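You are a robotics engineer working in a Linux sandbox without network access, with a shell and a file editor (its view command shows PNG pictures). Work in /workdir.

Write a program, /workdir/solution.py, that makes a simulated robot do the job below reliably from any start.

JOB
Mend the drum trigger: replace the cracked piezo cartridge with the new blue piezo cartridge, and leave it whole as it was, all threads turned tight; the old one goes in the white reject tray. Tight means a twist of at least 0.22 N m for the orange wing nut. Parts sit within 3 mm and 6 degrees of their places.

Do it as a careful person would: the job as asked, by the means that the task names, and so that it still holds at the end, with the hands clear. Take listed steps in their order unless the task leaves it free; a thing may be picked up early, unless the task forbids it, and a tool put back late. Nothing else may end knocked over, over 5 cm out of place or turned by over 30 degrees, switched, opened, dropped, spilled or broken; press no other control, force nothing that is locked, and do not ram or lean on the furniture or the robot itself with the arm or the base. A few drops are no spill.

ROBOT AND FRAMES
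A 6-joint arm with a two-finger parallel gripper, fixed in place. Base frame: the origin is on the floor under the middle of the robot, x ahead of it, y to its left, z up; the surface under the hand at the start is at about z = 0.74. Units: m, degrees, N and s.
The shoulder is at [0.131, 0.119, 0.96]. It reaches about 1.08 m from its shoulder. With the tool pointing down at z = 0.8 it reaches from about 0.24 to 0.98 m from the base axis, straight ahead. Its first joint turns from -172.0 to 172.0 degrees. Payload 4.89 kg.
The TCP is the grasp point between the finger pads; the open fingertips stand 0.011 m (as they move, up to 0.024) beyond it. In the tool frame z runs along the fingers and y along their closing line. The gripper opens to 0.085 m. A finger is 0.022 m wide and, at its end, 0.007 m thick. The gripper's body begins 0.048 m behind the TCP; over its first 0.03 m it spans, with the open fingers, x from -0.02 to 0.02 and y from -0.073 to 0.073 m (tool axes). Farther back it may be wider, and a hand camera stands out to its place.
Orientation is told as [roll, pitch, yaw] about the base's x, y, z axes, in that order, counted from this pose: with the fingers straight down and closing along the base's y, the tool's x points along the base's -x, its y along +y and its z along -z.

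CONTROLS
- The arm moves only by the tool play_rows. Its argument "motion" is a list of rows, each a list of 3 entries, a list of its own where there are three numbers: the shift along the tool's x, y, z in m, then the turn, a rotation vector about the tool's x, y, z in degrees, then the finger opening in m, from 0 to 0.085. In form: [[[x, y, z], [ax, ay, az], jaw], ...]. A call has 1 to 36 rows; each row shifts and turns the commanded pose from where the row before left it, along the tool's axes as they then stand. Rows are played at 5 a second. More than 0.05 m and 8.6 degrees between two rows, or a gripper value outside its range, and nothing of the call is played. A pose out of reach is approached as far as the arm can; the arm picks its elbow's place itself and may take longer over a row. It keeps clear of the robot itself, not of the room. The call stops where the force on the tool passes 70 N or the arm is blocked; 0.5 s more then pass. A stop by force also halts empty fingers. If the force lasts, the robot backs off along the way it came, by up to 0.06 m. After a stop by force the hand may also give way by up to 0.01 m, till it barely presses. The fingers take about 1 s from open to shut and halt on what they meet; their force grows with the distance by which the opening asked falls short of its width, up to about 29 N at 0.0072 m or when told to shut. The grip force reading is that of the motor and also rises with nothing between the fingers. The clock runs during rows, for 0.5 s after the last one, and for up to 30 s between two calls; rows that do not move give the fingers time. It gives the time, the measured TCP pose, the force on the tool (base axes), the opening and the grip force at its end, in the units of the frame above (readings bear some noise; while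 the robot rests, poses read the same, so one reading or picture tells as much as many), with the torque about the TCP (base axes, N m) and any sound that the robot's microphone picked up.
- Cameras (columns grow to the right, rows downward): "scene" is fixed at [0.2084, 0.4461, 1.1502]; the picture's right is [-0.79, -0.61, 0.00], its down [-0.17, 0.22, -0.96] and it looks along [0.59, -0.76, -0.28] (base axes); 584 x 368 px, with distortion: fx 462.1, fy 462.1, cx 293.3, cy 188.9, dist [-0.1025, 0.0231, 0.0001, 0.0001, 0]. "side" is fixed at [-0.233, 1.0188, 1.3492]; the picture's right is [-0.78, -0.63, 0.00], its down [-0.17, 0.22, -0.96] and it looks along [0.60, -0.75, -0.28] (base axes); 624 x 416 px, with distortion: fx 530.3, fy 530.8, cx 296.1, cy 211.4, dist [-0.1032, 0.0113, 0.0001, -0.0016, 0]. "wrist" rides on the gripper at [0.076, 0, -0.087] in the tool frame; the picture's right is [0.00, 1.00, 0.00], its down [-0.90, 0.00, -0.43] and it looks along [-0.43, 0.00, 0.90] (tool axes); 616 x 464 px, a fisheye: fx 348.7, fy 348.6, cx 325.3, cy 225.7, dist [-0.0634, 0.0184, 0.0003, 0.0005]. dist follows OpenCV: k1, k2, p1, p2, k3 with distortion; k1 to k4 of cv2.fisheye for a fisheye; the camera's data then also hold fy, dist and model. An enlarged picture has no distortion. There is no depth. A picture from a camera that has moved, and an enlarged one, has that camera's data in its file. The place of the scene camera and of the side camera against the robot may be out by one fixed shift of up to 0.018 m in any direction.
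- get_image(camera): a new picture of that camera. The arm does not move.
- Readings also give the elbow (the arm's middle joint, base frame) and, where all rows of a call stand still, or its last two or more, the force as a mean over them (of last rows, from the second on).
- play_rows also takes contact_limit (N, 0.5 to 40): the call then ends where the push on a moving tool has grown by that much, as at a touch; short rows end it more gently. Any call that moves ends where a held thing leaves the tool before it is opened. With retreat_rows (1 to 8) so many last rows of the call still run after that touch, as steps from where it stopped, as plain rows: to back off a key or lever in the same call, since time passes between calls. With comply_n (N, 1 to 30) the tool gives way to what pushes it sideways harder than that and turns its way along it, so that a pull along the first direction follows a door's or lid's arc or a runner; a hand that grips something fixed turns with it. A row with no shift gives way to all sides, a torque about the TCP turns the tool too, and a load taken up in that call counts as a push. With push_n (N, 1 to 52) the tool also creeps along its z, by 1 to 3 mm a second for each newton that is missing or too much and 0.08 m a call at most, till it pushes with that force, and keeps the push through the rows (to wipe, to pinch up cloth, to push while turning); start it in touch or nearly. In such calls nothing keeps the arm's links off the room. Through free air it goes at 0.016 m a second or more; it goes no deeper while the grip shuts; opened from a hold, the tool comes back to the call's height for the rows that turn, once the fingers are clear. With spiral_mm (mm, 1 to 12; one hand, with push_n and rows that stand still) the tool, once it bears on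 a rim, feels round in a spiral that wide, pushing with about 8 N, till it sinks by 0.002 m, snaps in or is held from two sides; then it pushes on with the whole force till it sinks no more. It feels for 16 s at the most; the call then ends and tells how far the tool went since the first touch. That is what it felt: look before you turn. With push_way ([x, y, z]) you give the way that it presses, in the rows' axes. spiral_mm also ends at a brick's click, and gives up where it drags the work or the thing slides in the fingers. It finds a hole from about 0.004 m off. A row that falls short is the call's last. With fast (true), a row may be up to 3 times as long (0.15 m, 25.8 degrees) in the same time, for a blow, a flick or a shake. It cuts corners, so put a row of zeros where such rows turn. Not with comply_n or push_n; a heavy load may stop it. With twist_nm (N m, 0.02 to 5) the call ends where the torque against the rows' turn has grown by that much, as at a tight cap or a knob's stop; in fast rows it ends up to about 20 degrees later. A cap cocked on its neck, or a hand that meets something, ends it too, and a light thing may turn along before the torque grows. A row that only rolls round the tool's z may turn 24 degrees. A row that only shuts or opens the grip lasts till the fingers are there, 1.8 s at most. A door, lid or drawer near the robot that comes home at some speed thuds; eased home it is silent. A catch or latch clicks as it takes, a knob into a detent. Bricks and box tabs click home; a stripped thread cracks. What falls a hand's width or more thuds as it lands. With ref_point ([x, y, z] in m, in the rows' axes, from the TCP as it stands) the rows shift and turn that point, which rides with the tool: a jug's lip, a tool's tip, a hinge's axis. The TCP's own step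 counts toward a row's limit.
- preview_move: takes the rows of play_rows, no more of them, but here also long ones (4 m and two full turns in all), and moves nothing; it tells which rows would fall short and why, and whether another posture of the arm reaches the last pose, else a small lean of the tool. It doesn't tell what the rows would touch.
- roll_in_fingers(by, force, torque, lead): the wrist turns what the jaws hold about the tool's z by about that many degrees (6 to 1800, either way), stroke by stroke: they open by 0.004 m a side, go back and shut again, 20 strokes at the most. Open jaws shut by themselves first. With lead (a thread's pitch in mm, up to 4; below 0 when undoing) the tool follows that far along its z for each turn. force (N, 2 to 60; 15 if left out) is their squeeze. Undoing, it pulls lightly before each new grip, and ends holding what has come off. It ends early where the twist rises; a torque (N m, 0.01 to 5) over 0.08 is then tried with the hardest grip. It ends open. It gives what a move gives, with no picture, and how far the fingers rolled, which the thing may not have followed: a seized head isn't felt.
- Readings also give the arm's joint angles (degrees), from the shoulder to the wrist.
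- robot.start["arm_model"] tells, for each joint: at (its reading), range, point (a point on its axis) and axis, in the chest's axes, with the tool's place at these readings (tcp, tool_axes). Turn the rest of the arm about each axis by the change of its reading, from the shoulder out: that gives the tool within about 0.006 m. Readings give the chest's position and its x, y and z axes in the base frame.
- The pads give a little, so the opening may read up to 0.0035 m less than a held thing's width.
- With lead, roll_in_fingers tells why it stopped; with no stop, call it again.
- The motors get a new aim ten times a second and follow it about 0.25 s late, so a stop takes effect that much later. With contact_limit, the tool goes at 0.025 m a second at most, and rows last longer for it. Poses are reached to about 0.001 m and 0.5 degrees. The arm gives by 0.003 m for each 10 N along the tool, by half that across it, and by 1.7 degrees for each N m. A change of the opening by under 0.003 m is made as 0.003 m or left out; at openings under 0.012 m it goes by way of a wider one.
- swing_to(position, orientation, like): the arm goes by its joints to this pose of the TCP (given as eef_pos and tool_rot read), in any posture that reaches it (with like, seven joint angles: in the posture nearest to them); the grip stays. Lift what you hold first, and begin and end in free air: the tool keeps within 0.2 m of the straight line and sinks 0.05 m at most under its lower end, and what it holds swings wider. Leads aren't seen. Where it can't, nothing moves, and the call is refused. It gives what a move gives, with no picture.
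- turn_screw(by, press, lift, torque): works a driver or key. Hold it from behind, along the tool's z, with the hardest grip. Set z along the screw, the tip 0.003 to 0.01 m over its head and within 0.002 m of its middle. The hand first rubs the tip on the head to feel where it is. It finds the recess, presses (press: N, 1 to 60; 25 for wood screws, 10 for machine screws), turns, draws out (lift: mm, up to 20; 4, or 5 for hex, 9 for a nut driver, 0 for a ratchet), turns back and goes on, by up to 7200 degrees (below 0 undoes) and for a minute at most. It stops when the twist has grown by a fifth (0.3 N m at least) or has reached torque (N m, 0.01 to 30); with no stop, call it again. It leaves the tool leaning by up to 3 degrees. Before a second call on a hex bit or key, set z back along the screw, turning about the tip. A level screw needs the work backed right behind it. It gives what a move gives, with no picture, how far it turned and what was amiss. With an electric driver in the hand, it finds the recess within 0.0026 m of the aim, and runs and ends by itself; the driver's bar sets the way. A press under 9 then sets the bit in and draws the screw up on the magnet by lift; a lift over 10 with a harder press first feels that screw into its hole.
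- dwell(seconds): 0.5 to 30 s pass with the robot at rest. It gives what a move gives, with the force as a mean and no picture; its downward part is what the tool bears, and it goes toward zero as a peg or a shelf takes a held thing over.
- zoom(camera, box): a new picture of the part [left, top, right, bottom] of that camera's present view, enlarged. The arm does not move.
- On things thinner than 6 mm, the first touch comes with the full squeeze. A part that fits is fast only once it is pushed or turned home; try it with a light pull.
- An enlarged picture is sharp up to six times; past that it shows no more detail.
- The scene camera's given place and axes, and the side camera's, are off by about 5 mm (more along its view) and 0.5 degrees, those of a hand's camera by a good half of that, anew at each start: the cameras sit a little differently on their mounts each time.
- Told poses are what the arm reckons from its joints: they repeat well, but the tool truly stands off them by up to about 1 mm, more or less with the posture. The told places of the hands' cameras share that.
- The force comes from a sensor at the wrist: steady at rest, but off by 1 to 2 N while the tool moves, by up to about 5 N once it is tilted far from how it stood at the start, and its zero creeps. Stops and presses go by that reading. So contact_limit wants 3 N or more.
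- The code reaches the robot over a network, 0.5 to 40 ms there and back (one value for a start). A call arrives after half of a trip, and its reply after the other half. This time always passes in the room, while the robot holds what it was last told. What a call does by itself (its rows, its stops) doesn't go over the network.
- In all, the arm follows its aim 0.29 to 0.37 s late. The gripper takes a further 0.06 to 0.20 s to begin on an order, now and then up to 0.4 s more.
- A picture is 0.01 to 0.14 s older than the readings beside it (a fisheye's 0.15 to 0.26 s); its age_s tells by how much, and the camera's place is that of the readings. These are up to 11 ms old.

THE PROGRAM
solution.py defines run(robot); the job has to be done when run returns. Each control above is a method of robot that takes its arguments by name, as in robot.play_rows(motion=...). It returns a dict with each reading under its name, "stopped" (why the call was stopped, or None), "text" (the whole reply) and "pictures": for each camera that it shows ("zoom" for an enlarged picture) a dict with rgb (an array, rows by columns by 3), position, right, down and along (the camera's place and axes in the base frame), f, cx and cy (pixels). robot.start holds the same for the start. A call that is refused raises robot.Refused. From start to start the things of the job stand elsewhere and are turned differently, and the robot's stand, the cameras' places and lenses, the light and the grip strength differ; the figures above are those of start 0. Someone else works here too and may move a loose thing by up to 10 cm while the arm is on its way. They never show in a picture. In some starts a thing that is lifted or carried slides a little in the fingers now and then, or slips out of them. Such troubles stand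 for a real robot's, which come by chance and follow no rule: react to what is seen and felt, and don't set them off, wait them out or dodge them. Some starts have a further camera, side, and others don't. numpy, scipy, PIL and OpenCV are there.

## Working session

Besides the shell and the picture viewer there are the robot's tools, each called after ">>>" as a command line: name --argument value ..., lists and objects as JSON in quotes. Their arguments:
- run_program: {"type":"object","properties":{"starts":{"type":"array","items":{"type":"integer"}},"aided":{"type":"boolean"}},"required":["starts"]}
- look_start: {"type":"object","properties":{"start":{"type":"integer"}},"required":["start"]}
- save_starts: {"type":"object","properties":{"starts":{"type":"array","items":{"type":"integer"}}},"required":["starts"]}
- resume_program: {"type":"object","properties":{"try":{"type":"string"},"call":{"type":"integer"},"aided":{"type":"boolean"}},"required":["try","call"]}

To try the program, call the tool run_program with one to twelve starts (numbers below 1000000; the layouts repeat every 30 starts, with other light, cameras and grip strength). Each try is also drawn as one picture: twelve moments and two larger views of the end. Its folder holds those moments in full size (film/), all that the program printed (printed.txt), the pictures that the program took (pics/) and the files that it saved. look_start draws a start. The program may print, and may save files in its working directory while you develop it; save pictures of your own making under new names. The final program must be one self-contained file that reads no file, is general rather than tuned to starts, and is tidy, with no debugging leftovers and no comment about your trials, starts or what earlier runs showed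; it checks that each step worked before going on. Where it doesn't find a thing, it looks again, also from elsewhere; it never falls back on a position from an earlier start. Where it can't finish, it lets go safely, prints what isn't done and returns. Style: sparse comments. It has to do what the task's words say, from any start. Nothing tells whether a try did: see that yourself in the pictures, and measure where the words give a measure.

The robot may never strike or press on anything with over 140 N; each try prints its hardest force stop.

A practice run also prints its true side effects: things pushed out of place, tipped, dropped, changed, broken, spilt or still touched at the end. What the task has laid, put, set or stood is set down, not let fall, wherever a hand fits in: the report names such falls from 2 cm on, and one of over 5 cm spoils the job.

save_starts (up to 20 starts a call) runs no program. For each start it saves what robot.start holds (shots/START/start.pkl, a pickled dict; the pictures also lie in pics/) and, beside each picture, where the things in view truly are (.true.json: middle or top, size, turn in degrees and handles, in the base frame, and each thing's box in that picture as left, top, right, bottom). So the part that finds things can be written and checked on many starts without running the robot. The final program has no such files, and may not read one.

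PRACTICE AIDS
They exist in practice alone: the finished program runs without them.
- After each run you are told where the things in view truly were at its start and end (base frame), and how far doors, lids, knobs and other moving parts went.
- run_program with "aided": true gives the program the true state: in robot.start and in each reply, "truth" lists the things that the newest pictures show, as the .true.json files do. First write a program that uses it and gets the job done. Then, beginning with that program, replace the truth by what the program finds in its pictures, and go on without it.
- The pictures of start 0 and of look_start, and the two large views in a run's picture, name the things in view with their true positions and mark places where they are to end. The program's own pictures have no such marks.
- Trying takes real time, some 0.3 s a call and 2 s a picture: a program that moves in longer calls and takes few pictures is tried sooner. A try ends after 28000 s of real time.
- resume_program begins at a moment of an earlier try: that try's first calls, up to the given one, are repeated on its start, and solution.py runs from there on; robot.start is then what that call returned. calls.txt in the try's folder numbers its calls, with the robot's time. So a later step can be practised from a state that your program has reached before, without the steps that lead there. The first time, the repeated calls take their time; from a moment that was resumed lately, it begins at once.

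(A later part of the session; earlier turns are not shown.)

>>> run_program --starts '[4800,4801,4802,4803,4804,4805,4806,4807,4808,4809]'

```text
start 4800: the program ran to its end; ended at 1138 s after 754 calls; force stops 0; side effects: none; picture: runs/026_start4800/film.png
truly, at the start (base frame, m): blue piezo cartridge middle [0.605, -0.114, 0.757], turned 25.0 degrees; yellow cushion cap middle [0.765, -0.09, 0.784], turned -90.0 degrees; strike plate middle [0.765, -0.09, 0.798], turned -90.0 degrees; black rubber pad middle [0.765, -0.09, 0.809], turned -90.0 degrees; orange wing nut middle [0.765, -0.018, 0.825], turned -90.0 degrees; orange wing nut middle [0.766, -0.162, 0.825], turned -90.0 degrees; cracked piezo cartridge middle [0.765, -0.09, 0.771], turned -90.0 degrees; scrap top [0.795, -0.315, 0.753], turned -90.0 degrees
truly, at the end (base frame, m): blue piezo cartridge middle [0.764, -0.089, 0.771], turned 26.0 degrees; yellow cushion cap middle [0.765, -0.089, 0.784], turned -90.0 degrees; strike plate middle [0.765, -0.088, 0.798], turned -91.0 degrees; black rubber pad middle [0.764, -0.088, 0.809], turned -91.0 degrees; orange wing nut middle [0.765, -0.016, 0.825], turned 5.0 degrees; orange wing nut middle [0.763, -0.16, 0.825], turned 8.0 degrees; cracked piezo cartridge middle [0.795, -0.314, 0.761], turned -89.0 degrees; scrap top [0.795, -0.314, 0.753], turned -90.0 degrees; trigger base middle [0.764, -0.088, 0.791], turned -91.0 degrees; repair board middle [0.735, -0.089, 0.744], turned -90.0 degrees; white reject tray middle [0.795, -0.314, 0.76], turned -90.0 degrees; trigger leaflet middle [1.099, -0.116, 0.873], turned -83.0 degrees
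The first wing nut is tightened to 0.52 N m.
The second wing nut is tightened to 0.44 N m.
The trigger is mended and the cracked cartridge is in the tray.

start 4801: the program ran to its end; ended at 1185 s after 780 calls; force stops 0; side effects: none; picture: runs/026_start4801/film.png
truly, at the start (base frame, m): blue piezo cartridge middle [0.503, -0.277, 0.757], turned -51.0 degrees; yellow cushion cap middle [0.615, -0.04, 0.784], turned -90.0 degrees; strike plate middle [0.615, -0.04, 0.798], turned -90.0 degrees; black rubber pad middle [0.615, -0.04, 0.809], turned -90.0 degrees; orange wing nut middle [0.615, 0.032, 0.825], turned -90.0 degrees; orange wing nut middle [0.616, -0.112, 0.825], turned -90.0 degrees; cracked piezo cartridge middle [0.615, -0.04, 0.771], turned -90.0 degrees; scrap top [0.645, -0.265, 0.753], turned -90.0 degrees; trigger base middle [0.615, -0.04, 0.791], turned -90.0 degrees; repair board middle [0.585, -0.04, 0.744], turned -90.0 degrees; white reject tray middle [0.645, -0.265, 0.76], turned -90.0 degrees; trigger leaflet middle [0.952, -0.026, 0.873], turned -98.0 degrees
truly, at the end (base frame, m): blue piezo cartridge middle [0.615, -0.039, 0.771], turned -51.0 degrees; yellow cushion cap middle [0.615, -0.039, 0.784], turned -92.0 degrees; strike plate middle [0.615, -0.039, 0.798], turned -91.0 degrees; black rubber pad middle [0.615, -0.038, 0.809], turned -91.0 degrees; orange wing nut middle [0.617, 0.034, 0.825], turned -13.0 degrees; orange wing nut middle [0.614, -0.11, 0.825], turned -8.0 degrees; cracked piezo cartridge middle [0.646, -0.266, 0.761], turned -89.0 degrees; scrap top [0.646, -0.264, 0.753], turned -90.0 degrees; trigger base middle [0.615, -0.038, 0.791], turned -91.0 degrees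; repair board middle [0.586, -0.039, 0.744], turned -90.0 degrees; white reject tray middle [0.646, -0.264, 0.76], turned -90.0 degrees; trigger leaflet middle [0.952, -0.026, 0.873], turned -98.0 degrees
truly, parts that move: brown carton back bottom flap turns from 90 (shut) to 0 (open) degrees: 0 at the start, 0 to 0 on the way, 0 at the end
The first wing nut is tightened to 0.57 N m.
The second wing nut is tightened to 0.54 N m.
The trigger is mended and the cracked cartridge is in the tray.

start 4802: the program ran to its end; ended at 1186 s after 781 calls; force stops 0; side effects: none; picture: runs/026_start4802/film.png
truly, at the start (base frame, m): blue piezo cartridge middle [0.579, -0.187, 0.755], turned 54.0 degrees; yellow cushion cap middle [0.765, 0.01, 0.784], turned -90.0 degrees; strike plate middle [0.765, 0.01, 0.798], turned -90.0 degrees; black rubber pad middle [0.765, 0.01, 0.809], turned -90.0 degrees; orange wing nut middle [0.764, 0.082, 0.825], turned -90.0 degrees; orange wing nut middle [0.766, -0.062, 0.825], turned -90.0 degrees; cracked piezo cartridge middle [0.765, 0.01, 0.771], turned -90.0 degrees; scrap top [0.795, -0.215, 0.753], turned -90.0 degrees
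truly, at the end (base frame, m): blue piezo cartridge middle [0.765, 0.011, 0.771], turned -39.0 degrees; yellow cushion cap middle [0.765, 0.01, 0.784], turned -90.0 degrees; strike plate middle [0.765, 0.011, 0.798], turned -90.0 degrees; black rubber pad middle [0.765, 0.011, 0.809], turned -91.0 degrees; orange wing nut middle [0.766, 0.083, 0.825], turned 0.0 degrees; orange wing nut middle [0.764, -0.061, 0.825], turned 10.0 degrees; cracked piezo cartridge middle [0.795, -0.214, 0.761], turned -90.0 degrees; scrap top [0.795, -0.214, 0.753], turned -90.0 degrees; trigger base middle [0.765, 0.011, 0.791], turned -91.0 degrees; repair board middle [0.735, 0.011, 0.744], turned -90.0 degrees; white reject tray middle [0.795, -0.214, 0.76], turned -90.0 degrees; trigger leaflet middle [1.067, -0.003, 0.873], turned -96.0 degrees
truly, parts that move: brown carton back bottom flap turns from 90 (shut) to 0 (open) degrees: 0 at the start, 0 to 0 on the way, 0 at the end
The first wing nut is tightened to 0.56 N m.
The second wing nut is tightened to 0.44 N m.
The trigger is mended and the cracked cartridge is in the tray.

start 4803: the program ran to its end; ended at 1214 s after 795 calls; force stops 0; side effects: none; picture: runs/026_start4803/film.png
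truly, at the start (base frame, m): blue piezo cartridge middle [0.551, -0.206, 0.757], turned 124.0 degrees; yellow cushion cap middle [0.715, -0.09, 0.784], turned -90.0 degrees; strike plate middle [0.715, -0.09, 0.798], turned -90.0 degrees; black rubber pad middle [0.715, -0.09, 0.809], turned -90.0 degrees; orange wing nut middle [0.715, -0.018, 0.825], turned -90.0 degrees; orange wing nut middle [0.716, -0.162, 0.825], turned -90.0 degrees; cracked piezo cartridge middle [0.715, -0.09, 0.771], turned -90.0 degrees; scrap top [0.745, -0.315, 0.753], turned -90.0 degrees
truly, at the end (base frame, m): blue piezo cartridge middle [0.713, -0.088, 0.771], turned 128.0 degrees; yellow cushion cap middle [0.713, -0.088, 0.784], turned -91.0 degrees; strike plate middle [0.712, -0.088, 0.798], turned -90.0 degrees; black rubber pad middle [0.713, -0.088, 0.809], turned -90.0 degrees; orange wing nut middle [0.712, -0.016, 0.825], turned -10.0 degrees; orange wing nut middle [0.713, -0.16, 0.825], turned 1.0 degrees; cracked piezo cartridge middle [0.746, -0.315, 0.761], turned -89.0 degrees; scrap top [0.745, -0.314, 0.753], turned -90.0 degrees; trigger base middle [0.712, -0.088, 0.791], turned -90.0 degrees; repair board middle [0.685, -0.089, 0.744], turned -90.0 degrees; white reject tray middle [0.745, -0.314, 0.76], turned -90.0 degrees; trigger leaflet middle [1.031, -0.067, 0.873], turned -79.0 degrees
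truly, parts that move: brown carton left bottom flap turns from 90 (shut) to 0 (open) degrees: 0 at the start, 0 to 0 on the way, 0 at the end; brown carton front bottom flap turns from 90 (shut) to 0 (open) degrees: 0 at the start, 0 to 0 on the way, 0 at the end; brown carton back bottom flap turns from 90 (shut) to 0 (open) degrees: 0 at the start, 0 to 0 on the way, 0 at the end
Setback in install new cartridge - the fingers met something on their way down
The first wing nut is tightened to 0.36 N m.
The second wing nut is tightened to 0.53 N m.
The trigger is mended and the cracked cartridge is in the tray.

start 4804: the program ran to its end; ended at 1128 s after 751 calls; force stops 0; side effects: none; picture: runs/026_start4804/film.png
truly, at the start (base frame, m): blue piezo cartridge middle [0.578, -0.035, 0.755], turned -137.0 degrees; yellow cushion cap middle [0.765, 0.06, 0.784], turned -90.0 degrees; strike plate middle [0.765, 0.06, 0.798], turned -90.0 degrees; black rubber pad middle [0.765, 0.06, 0.809], turned -90.0 degrees; orange wing nut middle [0.764, 0.132, 0.825], turned -90.0 degrees; orange wing nut middle [0.765, -0.012, 0.825], turned -90.0 degrees; cracked piezo cartridge middle [0.765, 0.06, 0.771], turned -90.0 degrees; scrap top [0.673, -0.184, 0.753], turned -18.0 degrees; repair board middle [0.735, 0.06, 0.744], turned -90.0 degrees; trigger base middle [0.765, 0.06, 0.791], turned -90.0 degrees; white reject tray middle [0.673, -0.184, 0.76], turned -18.0 degrees
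truly, at the end (base frame, m): blue piezo cartridge middle [0.764, 0.061, 0.771], turned -52.0 degrees; yellow cushion cap middle [0.764, 0.06, 0.784], turned -91.0 degrees; strike plate middle [0.764, 0.06, 0.798], turned -91.0 degrees; black rubber pad middle [0.763, 0.06, 0.809], turned -91.0 degrees; orange wing nut middle [0.764, 0.133, 0.825], turned 2.0 degrees; orange wing nut middle [0.763, -0.011, 0.825], turned 13.0 degrees; cracked piezo cartridge middle [0.673, -0.184, 0.761], turned -109.0 degrees; scrap top [0.673, -0.183, 0.753], turned -18.0 degrees; trigger base middle [0.764, 0.061, 0.791], turned -91.0 degrees; repair board middle [0.735, 0.061, 0.744], turned -90.0 degrees; white reject tray middle [0.673, -0.183, 0.76], turned -18.0 degrees; trigger leaflet middle [1.104, 0.032, 0.873], turned -98.0 degrees
truly, parts that move: brown carton left bottom flap turns from 90 (shut) to 0 (open) degrees: 0 at the start, 0 to 0 on the way, 0 at the end; brown carton front bottom flap turns from 90 (shut) to 0 (open) degrees: 0 at the start, 0 to 0 on the way, 0 at the end; brown carton back bottom flap turns from 90 (shut) to 0 (open) degrees: 0 at the start, 0 to 0 on the way, 0 at the end
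The first wing nut is tightened to 0.52 N m.
The second wing nut is tightened to 0.43 N m.
The trigger is mended and the cracked cartridge is in the tray.

start 4805: the program ran to its end; ended at 1215 s after 777 calls; force stops 0; side effects: none; picture: runs/026_start4805/film.png
truly, at the start (base frame, m): blue piezo cartridge middle [0.58, -0.274, 0.756], turned -117.0 degrees; yellow cushion cap middle [0.765, -0.09, 0.784], turned -90.0 degrees; strike plate middle [0.765, -0.09, 0.798], turned -90.0 degrees; black rubber pad middle [0.765, -0.09, 0.809], turned -90.0 degrees; orange wing nut middle [0.765, -0.018, 0.825], turned -90.0 degrees; orange wing nut middle [0.766, -0.162, 0.825], turned -90.0 degrees; scrap top [0.795, -0.315, 0.753], turned -90.0 degrees; repair board middle [0.735, -0.09, 0.744], turned -90.0 degrees; trigger base middle [0.765, -0.09, 0.791], turned -90.0 degrees
truly, at the end (base frame, m): blue piezo cartridge middle [0.765, -0.088, 0.771], turned -34.0 degrees; strike plate middle [0.764, -0.088, 0.798], turned -90.0 degrees; black rubber pad middle [0.765, -0.087, 0.809], turned -91.0 degrees; orange wing nut middle [0.765, -0.016, 0.825], turned 16.0 degrees; orange wing nut middle [0.763, -0.16, 0.825], turned -1.0 degrees; cracked piezo cartridge middle [0.795, -0.314, 0.761], turned -90.0 degrees; scrap top [0.796, -0.314, 0.753], turned -90.0 degrees; trigger base middle [0.764, -0.088, 0.791], turned -91.0 degrees; repair board middle [0.735, -0.089, 0.744], turned -90.0 degrees; white reject tray middle [0.796, -0.314, 0.76], turned -90.0 degrees; trigger leaflet middle [1.077, -0.103, 0.873], turned -106.0 degrees
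Setback in install cushion cap - the cushion cap is not where it was
The first wing nut is tightened to 0.37 N m.
The second wing nut is tightened to 0.49 N m.
The trigger is mended and the cracked cartridge is in the tray.

start 4806: the program ran to its end; ended at 1180 s after 772 calls; force stops 0; side effects: none; picture: runs/026_start4806/film.png
truly, at the start (base frame, m): blue piezo cartridge middle [0.641, -0.237, 0.757], turned -173.0 degrees; yellow cushion cap middle [0.715, -0.04, 0.784], turned -90.0 degrees; strike plate middle [0.715, -0.04, 0.798], turned -90.0 degrees; black rubber pad middle [0.715, -0.04, 0.809], turned -90.0 degrees; orange wing nut middle [0.715, 0.032, 0.825], turned -90.0 degrees; orange wing nut middle [0.716, -0.112, 0.825], turned -90.0 degrees; cracked piezo cartridge middle [0.715, -0.04, 0.771], turned -90.0 degrees; scrap top [0.745, -0.265, 0.753], turned -90.0 degrees; white reject tray middle [0.745, -0.265, 0.76], turned -90.0 degrees; repair board middle [0.685, -0.04, 0.744], turned -90.0 degrees; trigger base middle [0.715, -0.04, 0.791], turned -90.0 degrees
truly, at the end (base frame, m): blue piezo cartridge middle [0.714, -0.04, 0.771], turned -176.0 degrees; yellow cushion cap middle [0.713, -0.04, 0.784], turned -93.0 degrees; strike plate middle [0.714, -0.04, 0.798], turned -91.0 degrees; black rubber pad middle [0.714, -0.04, 0.809], turned -91.0 degrees; orange wing nut middle [0.716, 0.032, 0.825], turned 6.0 degrees; orange wing nut middle [0.713, -0.112, 0.825], turned 5.0 degrees; cracked piezo cartridge middle [0.745, -0.265, 0.761], turned -90.0 degrees; scrap top [0.745, -0.265, 0.753], turned -90.0 degrees; trigger base middle [0.714, -0.04, 0.791], turned -91.0 degrees; repair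 board middle [0.685, -0.04, 0.744], turned -90.0 degrees; white reject tray middle [0.745, -0.265, 0.76], turned -90.0 degrees; trigger leaflet middle [1.047, -0.023, 0.873], turned -80.0 degrees
truly, parts that move: brown carton back bottom flap turns from 90 (shut) to 0 (open) degrees: 0 at the start, 0 to 0 on the way, 0 at the end
The first wing nut is tightened to 0.44 N m.
The second wing nut is tightened to 0.44 N m.
The trigger is mended and the cracked cartridge is in the tray.

start 4807: the program ran to its end; ended at 1136 s after 752 calls; force stops 0; side effects: none; picture: runs/026_start4807/film.png
truly, at the start (base frame, m): blue piezo cartridge middle [0.561, -0.21, 0.757], turned 19.0 degrees; yellow cushion cap middle [0.715, -0.09, 0.784], turned -90.0 degrees; strike plate middle [0.715, -0.09, 0.798], turned -90.0 degrees; black rubber pad middle [0.715, -0.09, 0.809], turned -90.0 degrees; orange wing nut middle [0.715, -0.018, 0.825], turned -90.0 degrees; orange wing nut middle [0.716, -0.162, 0.825], turned -90.0 degrees; cracked piezo cartridge middle [0.715, -0.09, 0.771], turned -90.0 degrees; scrap top [0.745, -0.315, 0.753], turned -90.0 degrees; trigger base middle [0.715, -0.09, 0.791], turned -90.0 degrees; repair board middle [0.685, -0.09, 0.744], turned -90.0 degrees; white reject tray middle [0.745, -0.315, 0.76], turned -90.0 degrees
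truly, at the end (base frame, m): blue piezo cartridge middle [0.715, -0.088, 0.771], turned 18.0 degrees; yellow cushion cap middle [0.715, -0.089, 0.784], turned -90.0 degrees; strike plate middle [0.714, -0.088, 0.798], turned -90.0 degrees; black rubber pad middle [0.714, -0.088, 0.809], turned -90.0 degrees; orange wing nut middle [0.714, -0.016, 0.825], turned 13.0 degrees; orange wing nut middle [0.714, -0.16, 0.825], turned 7.0 degrees; cracked piezo cartridge middle [0.746, -0.315, 0.761], turned -89.0 degrees; scrap top [0.745, -0.314, 0.753], turned -90.0 degrees; trigger base middle [0.714, -0.088, 0.791], turned -90.0 degrees; repair board middle [0.685, -0.089, 0.744], turned -90.0 degrees; white reject tray middle [0.745, -0.314, 0.76], turned -90.0 degrees; trigger leaflet middle [1.039, -0.08, 0.873], turned -89.0 degrees
The first wing nut is tightened to 0.40 N m.
The second wing nut is tightened to 0.51 N m.
The trigger is mended and the cracked cartridge is in the tray.

start 4808: the program ran to its end; ended at 1162 s after 755 calls; force stops 0; side effects: none; picture: runs/026_start4808/film.png
truly, at the start (base frame, m): blue piezo cartridge middle [0.597, -0.177, 0.748], turned -123.0 degrees; yellow cushion cap middle [0.815, -0.09, 0.784], turned -90.0 degrees; strike plate middle [0.815, -0.09, 0.798], turned -90.0 degrees; black rubber pad middle [0.815, -0.09, 0.809], turned -90.0 degrees; orange wing nut middle [0.815, -0.018, 0.825], turned -90.0 degrees; orange wing nut middle [0.816, -0.162, 0.825], turned -90.0 degrees; cracked piezo cartridge middle [0.815, -0.09, 0.771], turned -90.0 degrees; scrap top [0.845, -0.315, 0.753], turned -90.0 degrees; repair board middle [0.785, -0.09, 0.744], turned -90.0 degrees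; trigger base middle [0.815, -0.09, 0.791], turned -90.0 degrees
truly, at the end (base frame, m): blue piezo cartridge middle [0.815, -0.089, 0.771], turned -78.0 degrees; yellow cushion cap middle [0.815, -0.089, 0.784], turned -94.0 degrees; strike plate middle [0.816, -0.088, 0.798], turned -91.0 degrees; black rubber pad middle [0.815, -0.088, 0.809], turned -91.0 degrees; orange wing nut middle [0.816, -0.016, 0.825], turned 9.0 degrees; orange wing nut middle [0.815, -0.16, 0.825], turned 12.0 degrees; cracked piezo cartridge middle [0.845, -0.315, 0.761], turned -90.0 degrees; scrap top [0.846, -0.314, 0.753], turned -90.0 degrees; trigger base middle [0.815, -0.088, 0.791], turned -91.0 degrees; repair board middle [0.786, -0.089, 0.744], turned -90.0 degrees; white reject tray middle [0.846, -0.314, 0.76], turned -90.0 degrees; trigger leaflet middle [1.15, -0.062, 0.873], turned -80.0 degrees
truly, parts that move: brown carton left bottom flap turns from 90 (shut) to 0 (open) degrees: 0 at the start, 0 to 0 on the way, 0 at the end; brown carton front bottom flap turns from 90 (shut) to 0 (open) degrees: 0 at the start, 0 to 0 on the way, 0 at the end; brown carton back bottom flap turns from 90 (shut) to 0 (open) degrees: 0 at the start, 0 to 0 on the way, 0 at the end
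The first wing nut is tightened to 0.44 N m.
The second wing nut is tightened to 0.46 N m.
The trigger is mended and the cracked cartridge is in the tray.

start 4809: the program ran to its end; ended at 1297 s after 849 calls; force stops 0; side effects: none; picture: runs/026_start4809/film.png
truly, at the start (base frame, m): blue piezo cartridge middle [0.611, -0.223, 0.757], turned 126.0 degrees; yellow cushion cap middle [0.765, -0.04, 0.784], turned -90.0 degrees; strike plate middle [0.765, -0.04, 0.798], turned -90.0 degrees; black rubber pad middle [0.765, -0.04, 0.809], turned -90.0 degrees; orange wing nut middle [0.765, 0.032, 0.825], turned -90.0 degrees; orange wing nut middle [0.766, -0.112, 0.825], turned -90.0 degrees; cracked piezo cartridge middle [0.765, -0.04, 0.771], turned -90.0 degrees; scrap top [0.795, -0.265, 0.753], turned -90.0 degrees
truly, at the end (base frame, m): blue piezo cartridge middle [0.766, -0.039, 0.771], turned 125.0 degrees; yellow cushion cap middle [0.765, -0.039, 0.784], turned -103.0 degrees; strike plate middle [0.765, -0.038, 0.798], turned -90.0 degrees; black rubber pad middle [0.765, -0.039, 0.809], turned -91.0 degrees; orange wing nut middle [0.766, 0.034, 0.825], turned -7.0 degrees; orange wing nut middle [0.764, -0.11, 0.825], turned 10.0 degrees; cracked piezo cartridge middle [0.797, -0.265, 0.761], turned -90.0 degrees; scrap top [0.798, -0.265, 0.753], turned -91.0 degrees; trigger base middle [0.765, -0.038, 0.791], turned -91.0 degrees; repair board middle [0.736, -0.039, 0.744], turned -90.0 degrees; white reject tray middle [0.798, -0.265, 0.76], turned -91.0 degrees; trigger leaflet middle [1.09, -0.031, 0.873], turned -93.0 degrees
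truly, parts that move: brown carton back bottom flap turns from 90 (shut) to 0 (open) degrees: 0 at the start, 0 to 0 on the way, 0 at the end
Setback in remove second wing nut - it slipped out of the fingers
The first wing nut is tightened to 0.54 N m.
The second wing nut is tightened to 0.49 N m.
The trigger is mended and the cracked cartridge is in the tray.
```

View /workdir/runs/026_start4805/film.png

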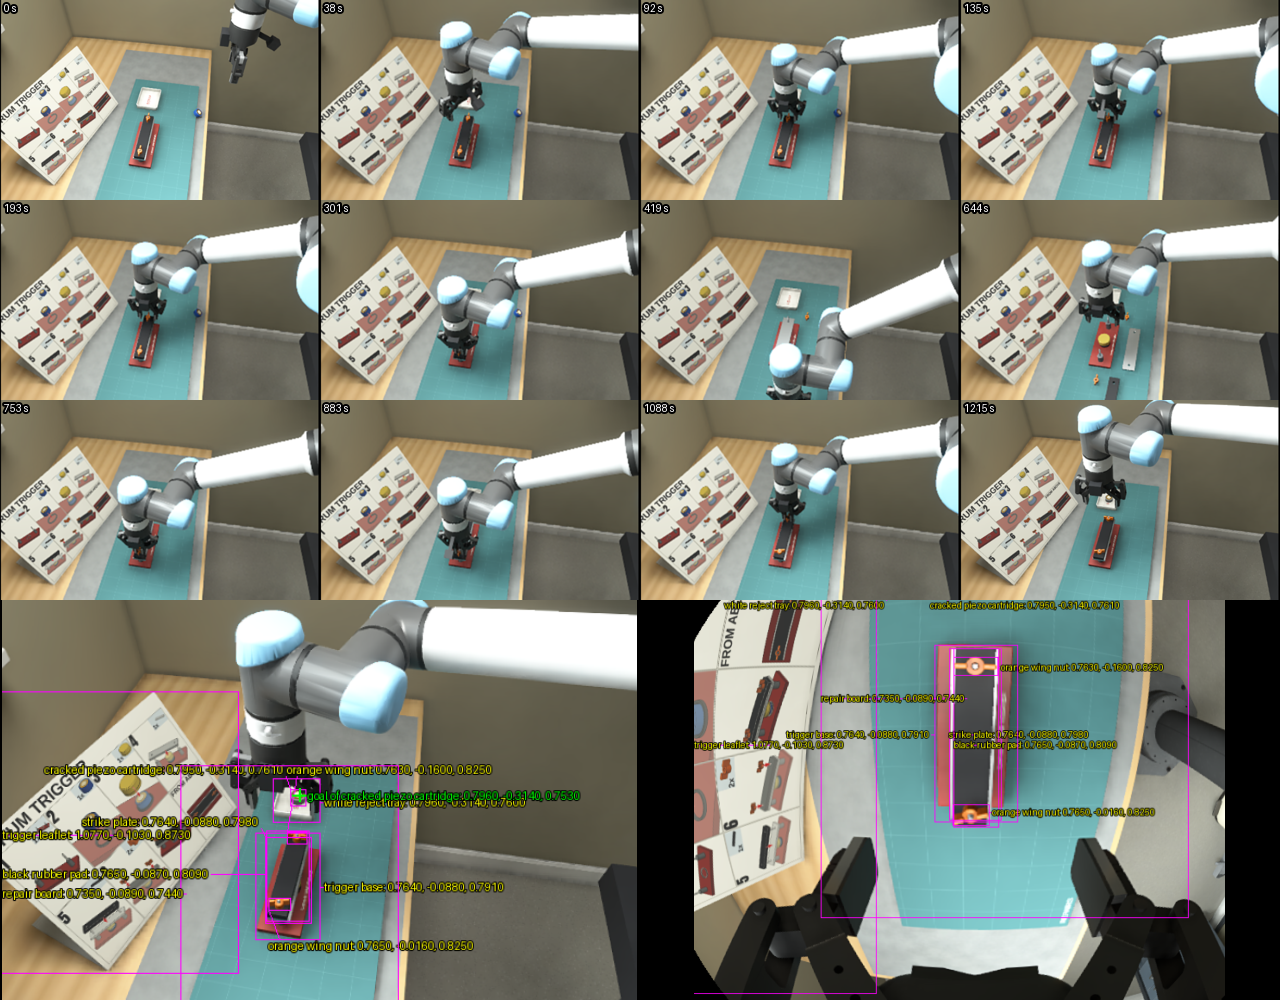

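```bash
cd /workdir; ls runs/026_start4805 runs/026_start4805/film; ls runs/026_start4805/pics | tail -12; cat mont.py
```

```text
runs/026_start4805:
calls.txt
film
film.png
pics
printed.txt
solution.py

runs/026_start4805/film:
00_0s.png
01_38s.png
02_92s.png
03_135s.png
04_193s.png
05_301s.png
06_419s.png
07_644s.png
08_753s.png
09_883s.png
10_1088s.png
11_1215s.png
825_zoom.json
825_zoom.png
827_zoom.json
827_zoom.png
829_zoom.json
829_zoom.png
833_wrist.json
833_wrist.png
835_zoom.json
835_zoom.png
836_zoom.json
836_zoom.png
import sys,cv2,numpy as np
# mont.py out cols cellw files...
out,cols,cw=sys.argv[1],int(sys.argv[2]),int(sys.argv[3]);ims=[]
for f in sys.argv[4:]:
    im=cv2.imread(f);h=int(im.shape[0]*cw/im.shape[1]);im=cv2.resize(im,(cw,h),interpolation=cv2.INTER_AREA)
    p=f.split('/');cv2.putText(im,(p[1][:14]+' ' if len(p)>2 else '')+p[-1][:-4],(4,14),0,0.45,(0,255,255),1);ims.append(im)
rows=[]
for i in range(0,len(ims),cols):
    r=ims[i:i+cols];H=max(a.shape[0] for a in r)
    r=[np.pad(a,((0,H-a.shape[0]),(0,0),(0,0))) for a in r]+[np.zeros((H,cw,3),np.uint8)]*(cols-len(r));rows.append(np.hstack(r))
cv2.imwrite(out,np.vstack(rows))
```

```bash
cd /workdir; d=runs/026_start4805; python3 mont.py v/end4805.png 3 420 $d/film/07_644s.png $d/film/11_1215s.png $d/pics/825_zoom.png $d/pics/827_zoom.png $d/pics/829_zoom.png $d/pics/835_zoom.png; for s in 4803 4805 4809; do echo == $s; cat runs/026_start$s/printed.txt; done; ls runs/026_start4803/pics/*.png | wc -l
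```

```text
== 4803
Setback in install new cartridge - the fingers met something on their way down
The first wing nut is tightened to 0.36 N m.
The second wing nut is tightened to 0.53 N m.
The trigger is mended and the cracked cartridge is in the tray.
== 4805
Setback in install cushion cap - the cushion cap is not where it was
The first wing nut is tightened to 0.37 N m.
The second wing nut is tightened to 0.49 N m.
The trigger is mended and the cracked cartridge is in the tray.
== 4809
Setback in remove second wing nut - it slipped out of the fingers
The first wing nut is tightened to 0.54 N m.
The second wing nut is tightened to 0.49 N m.
The trigger is mended and the cracked cartridge is in the tray.
146
```

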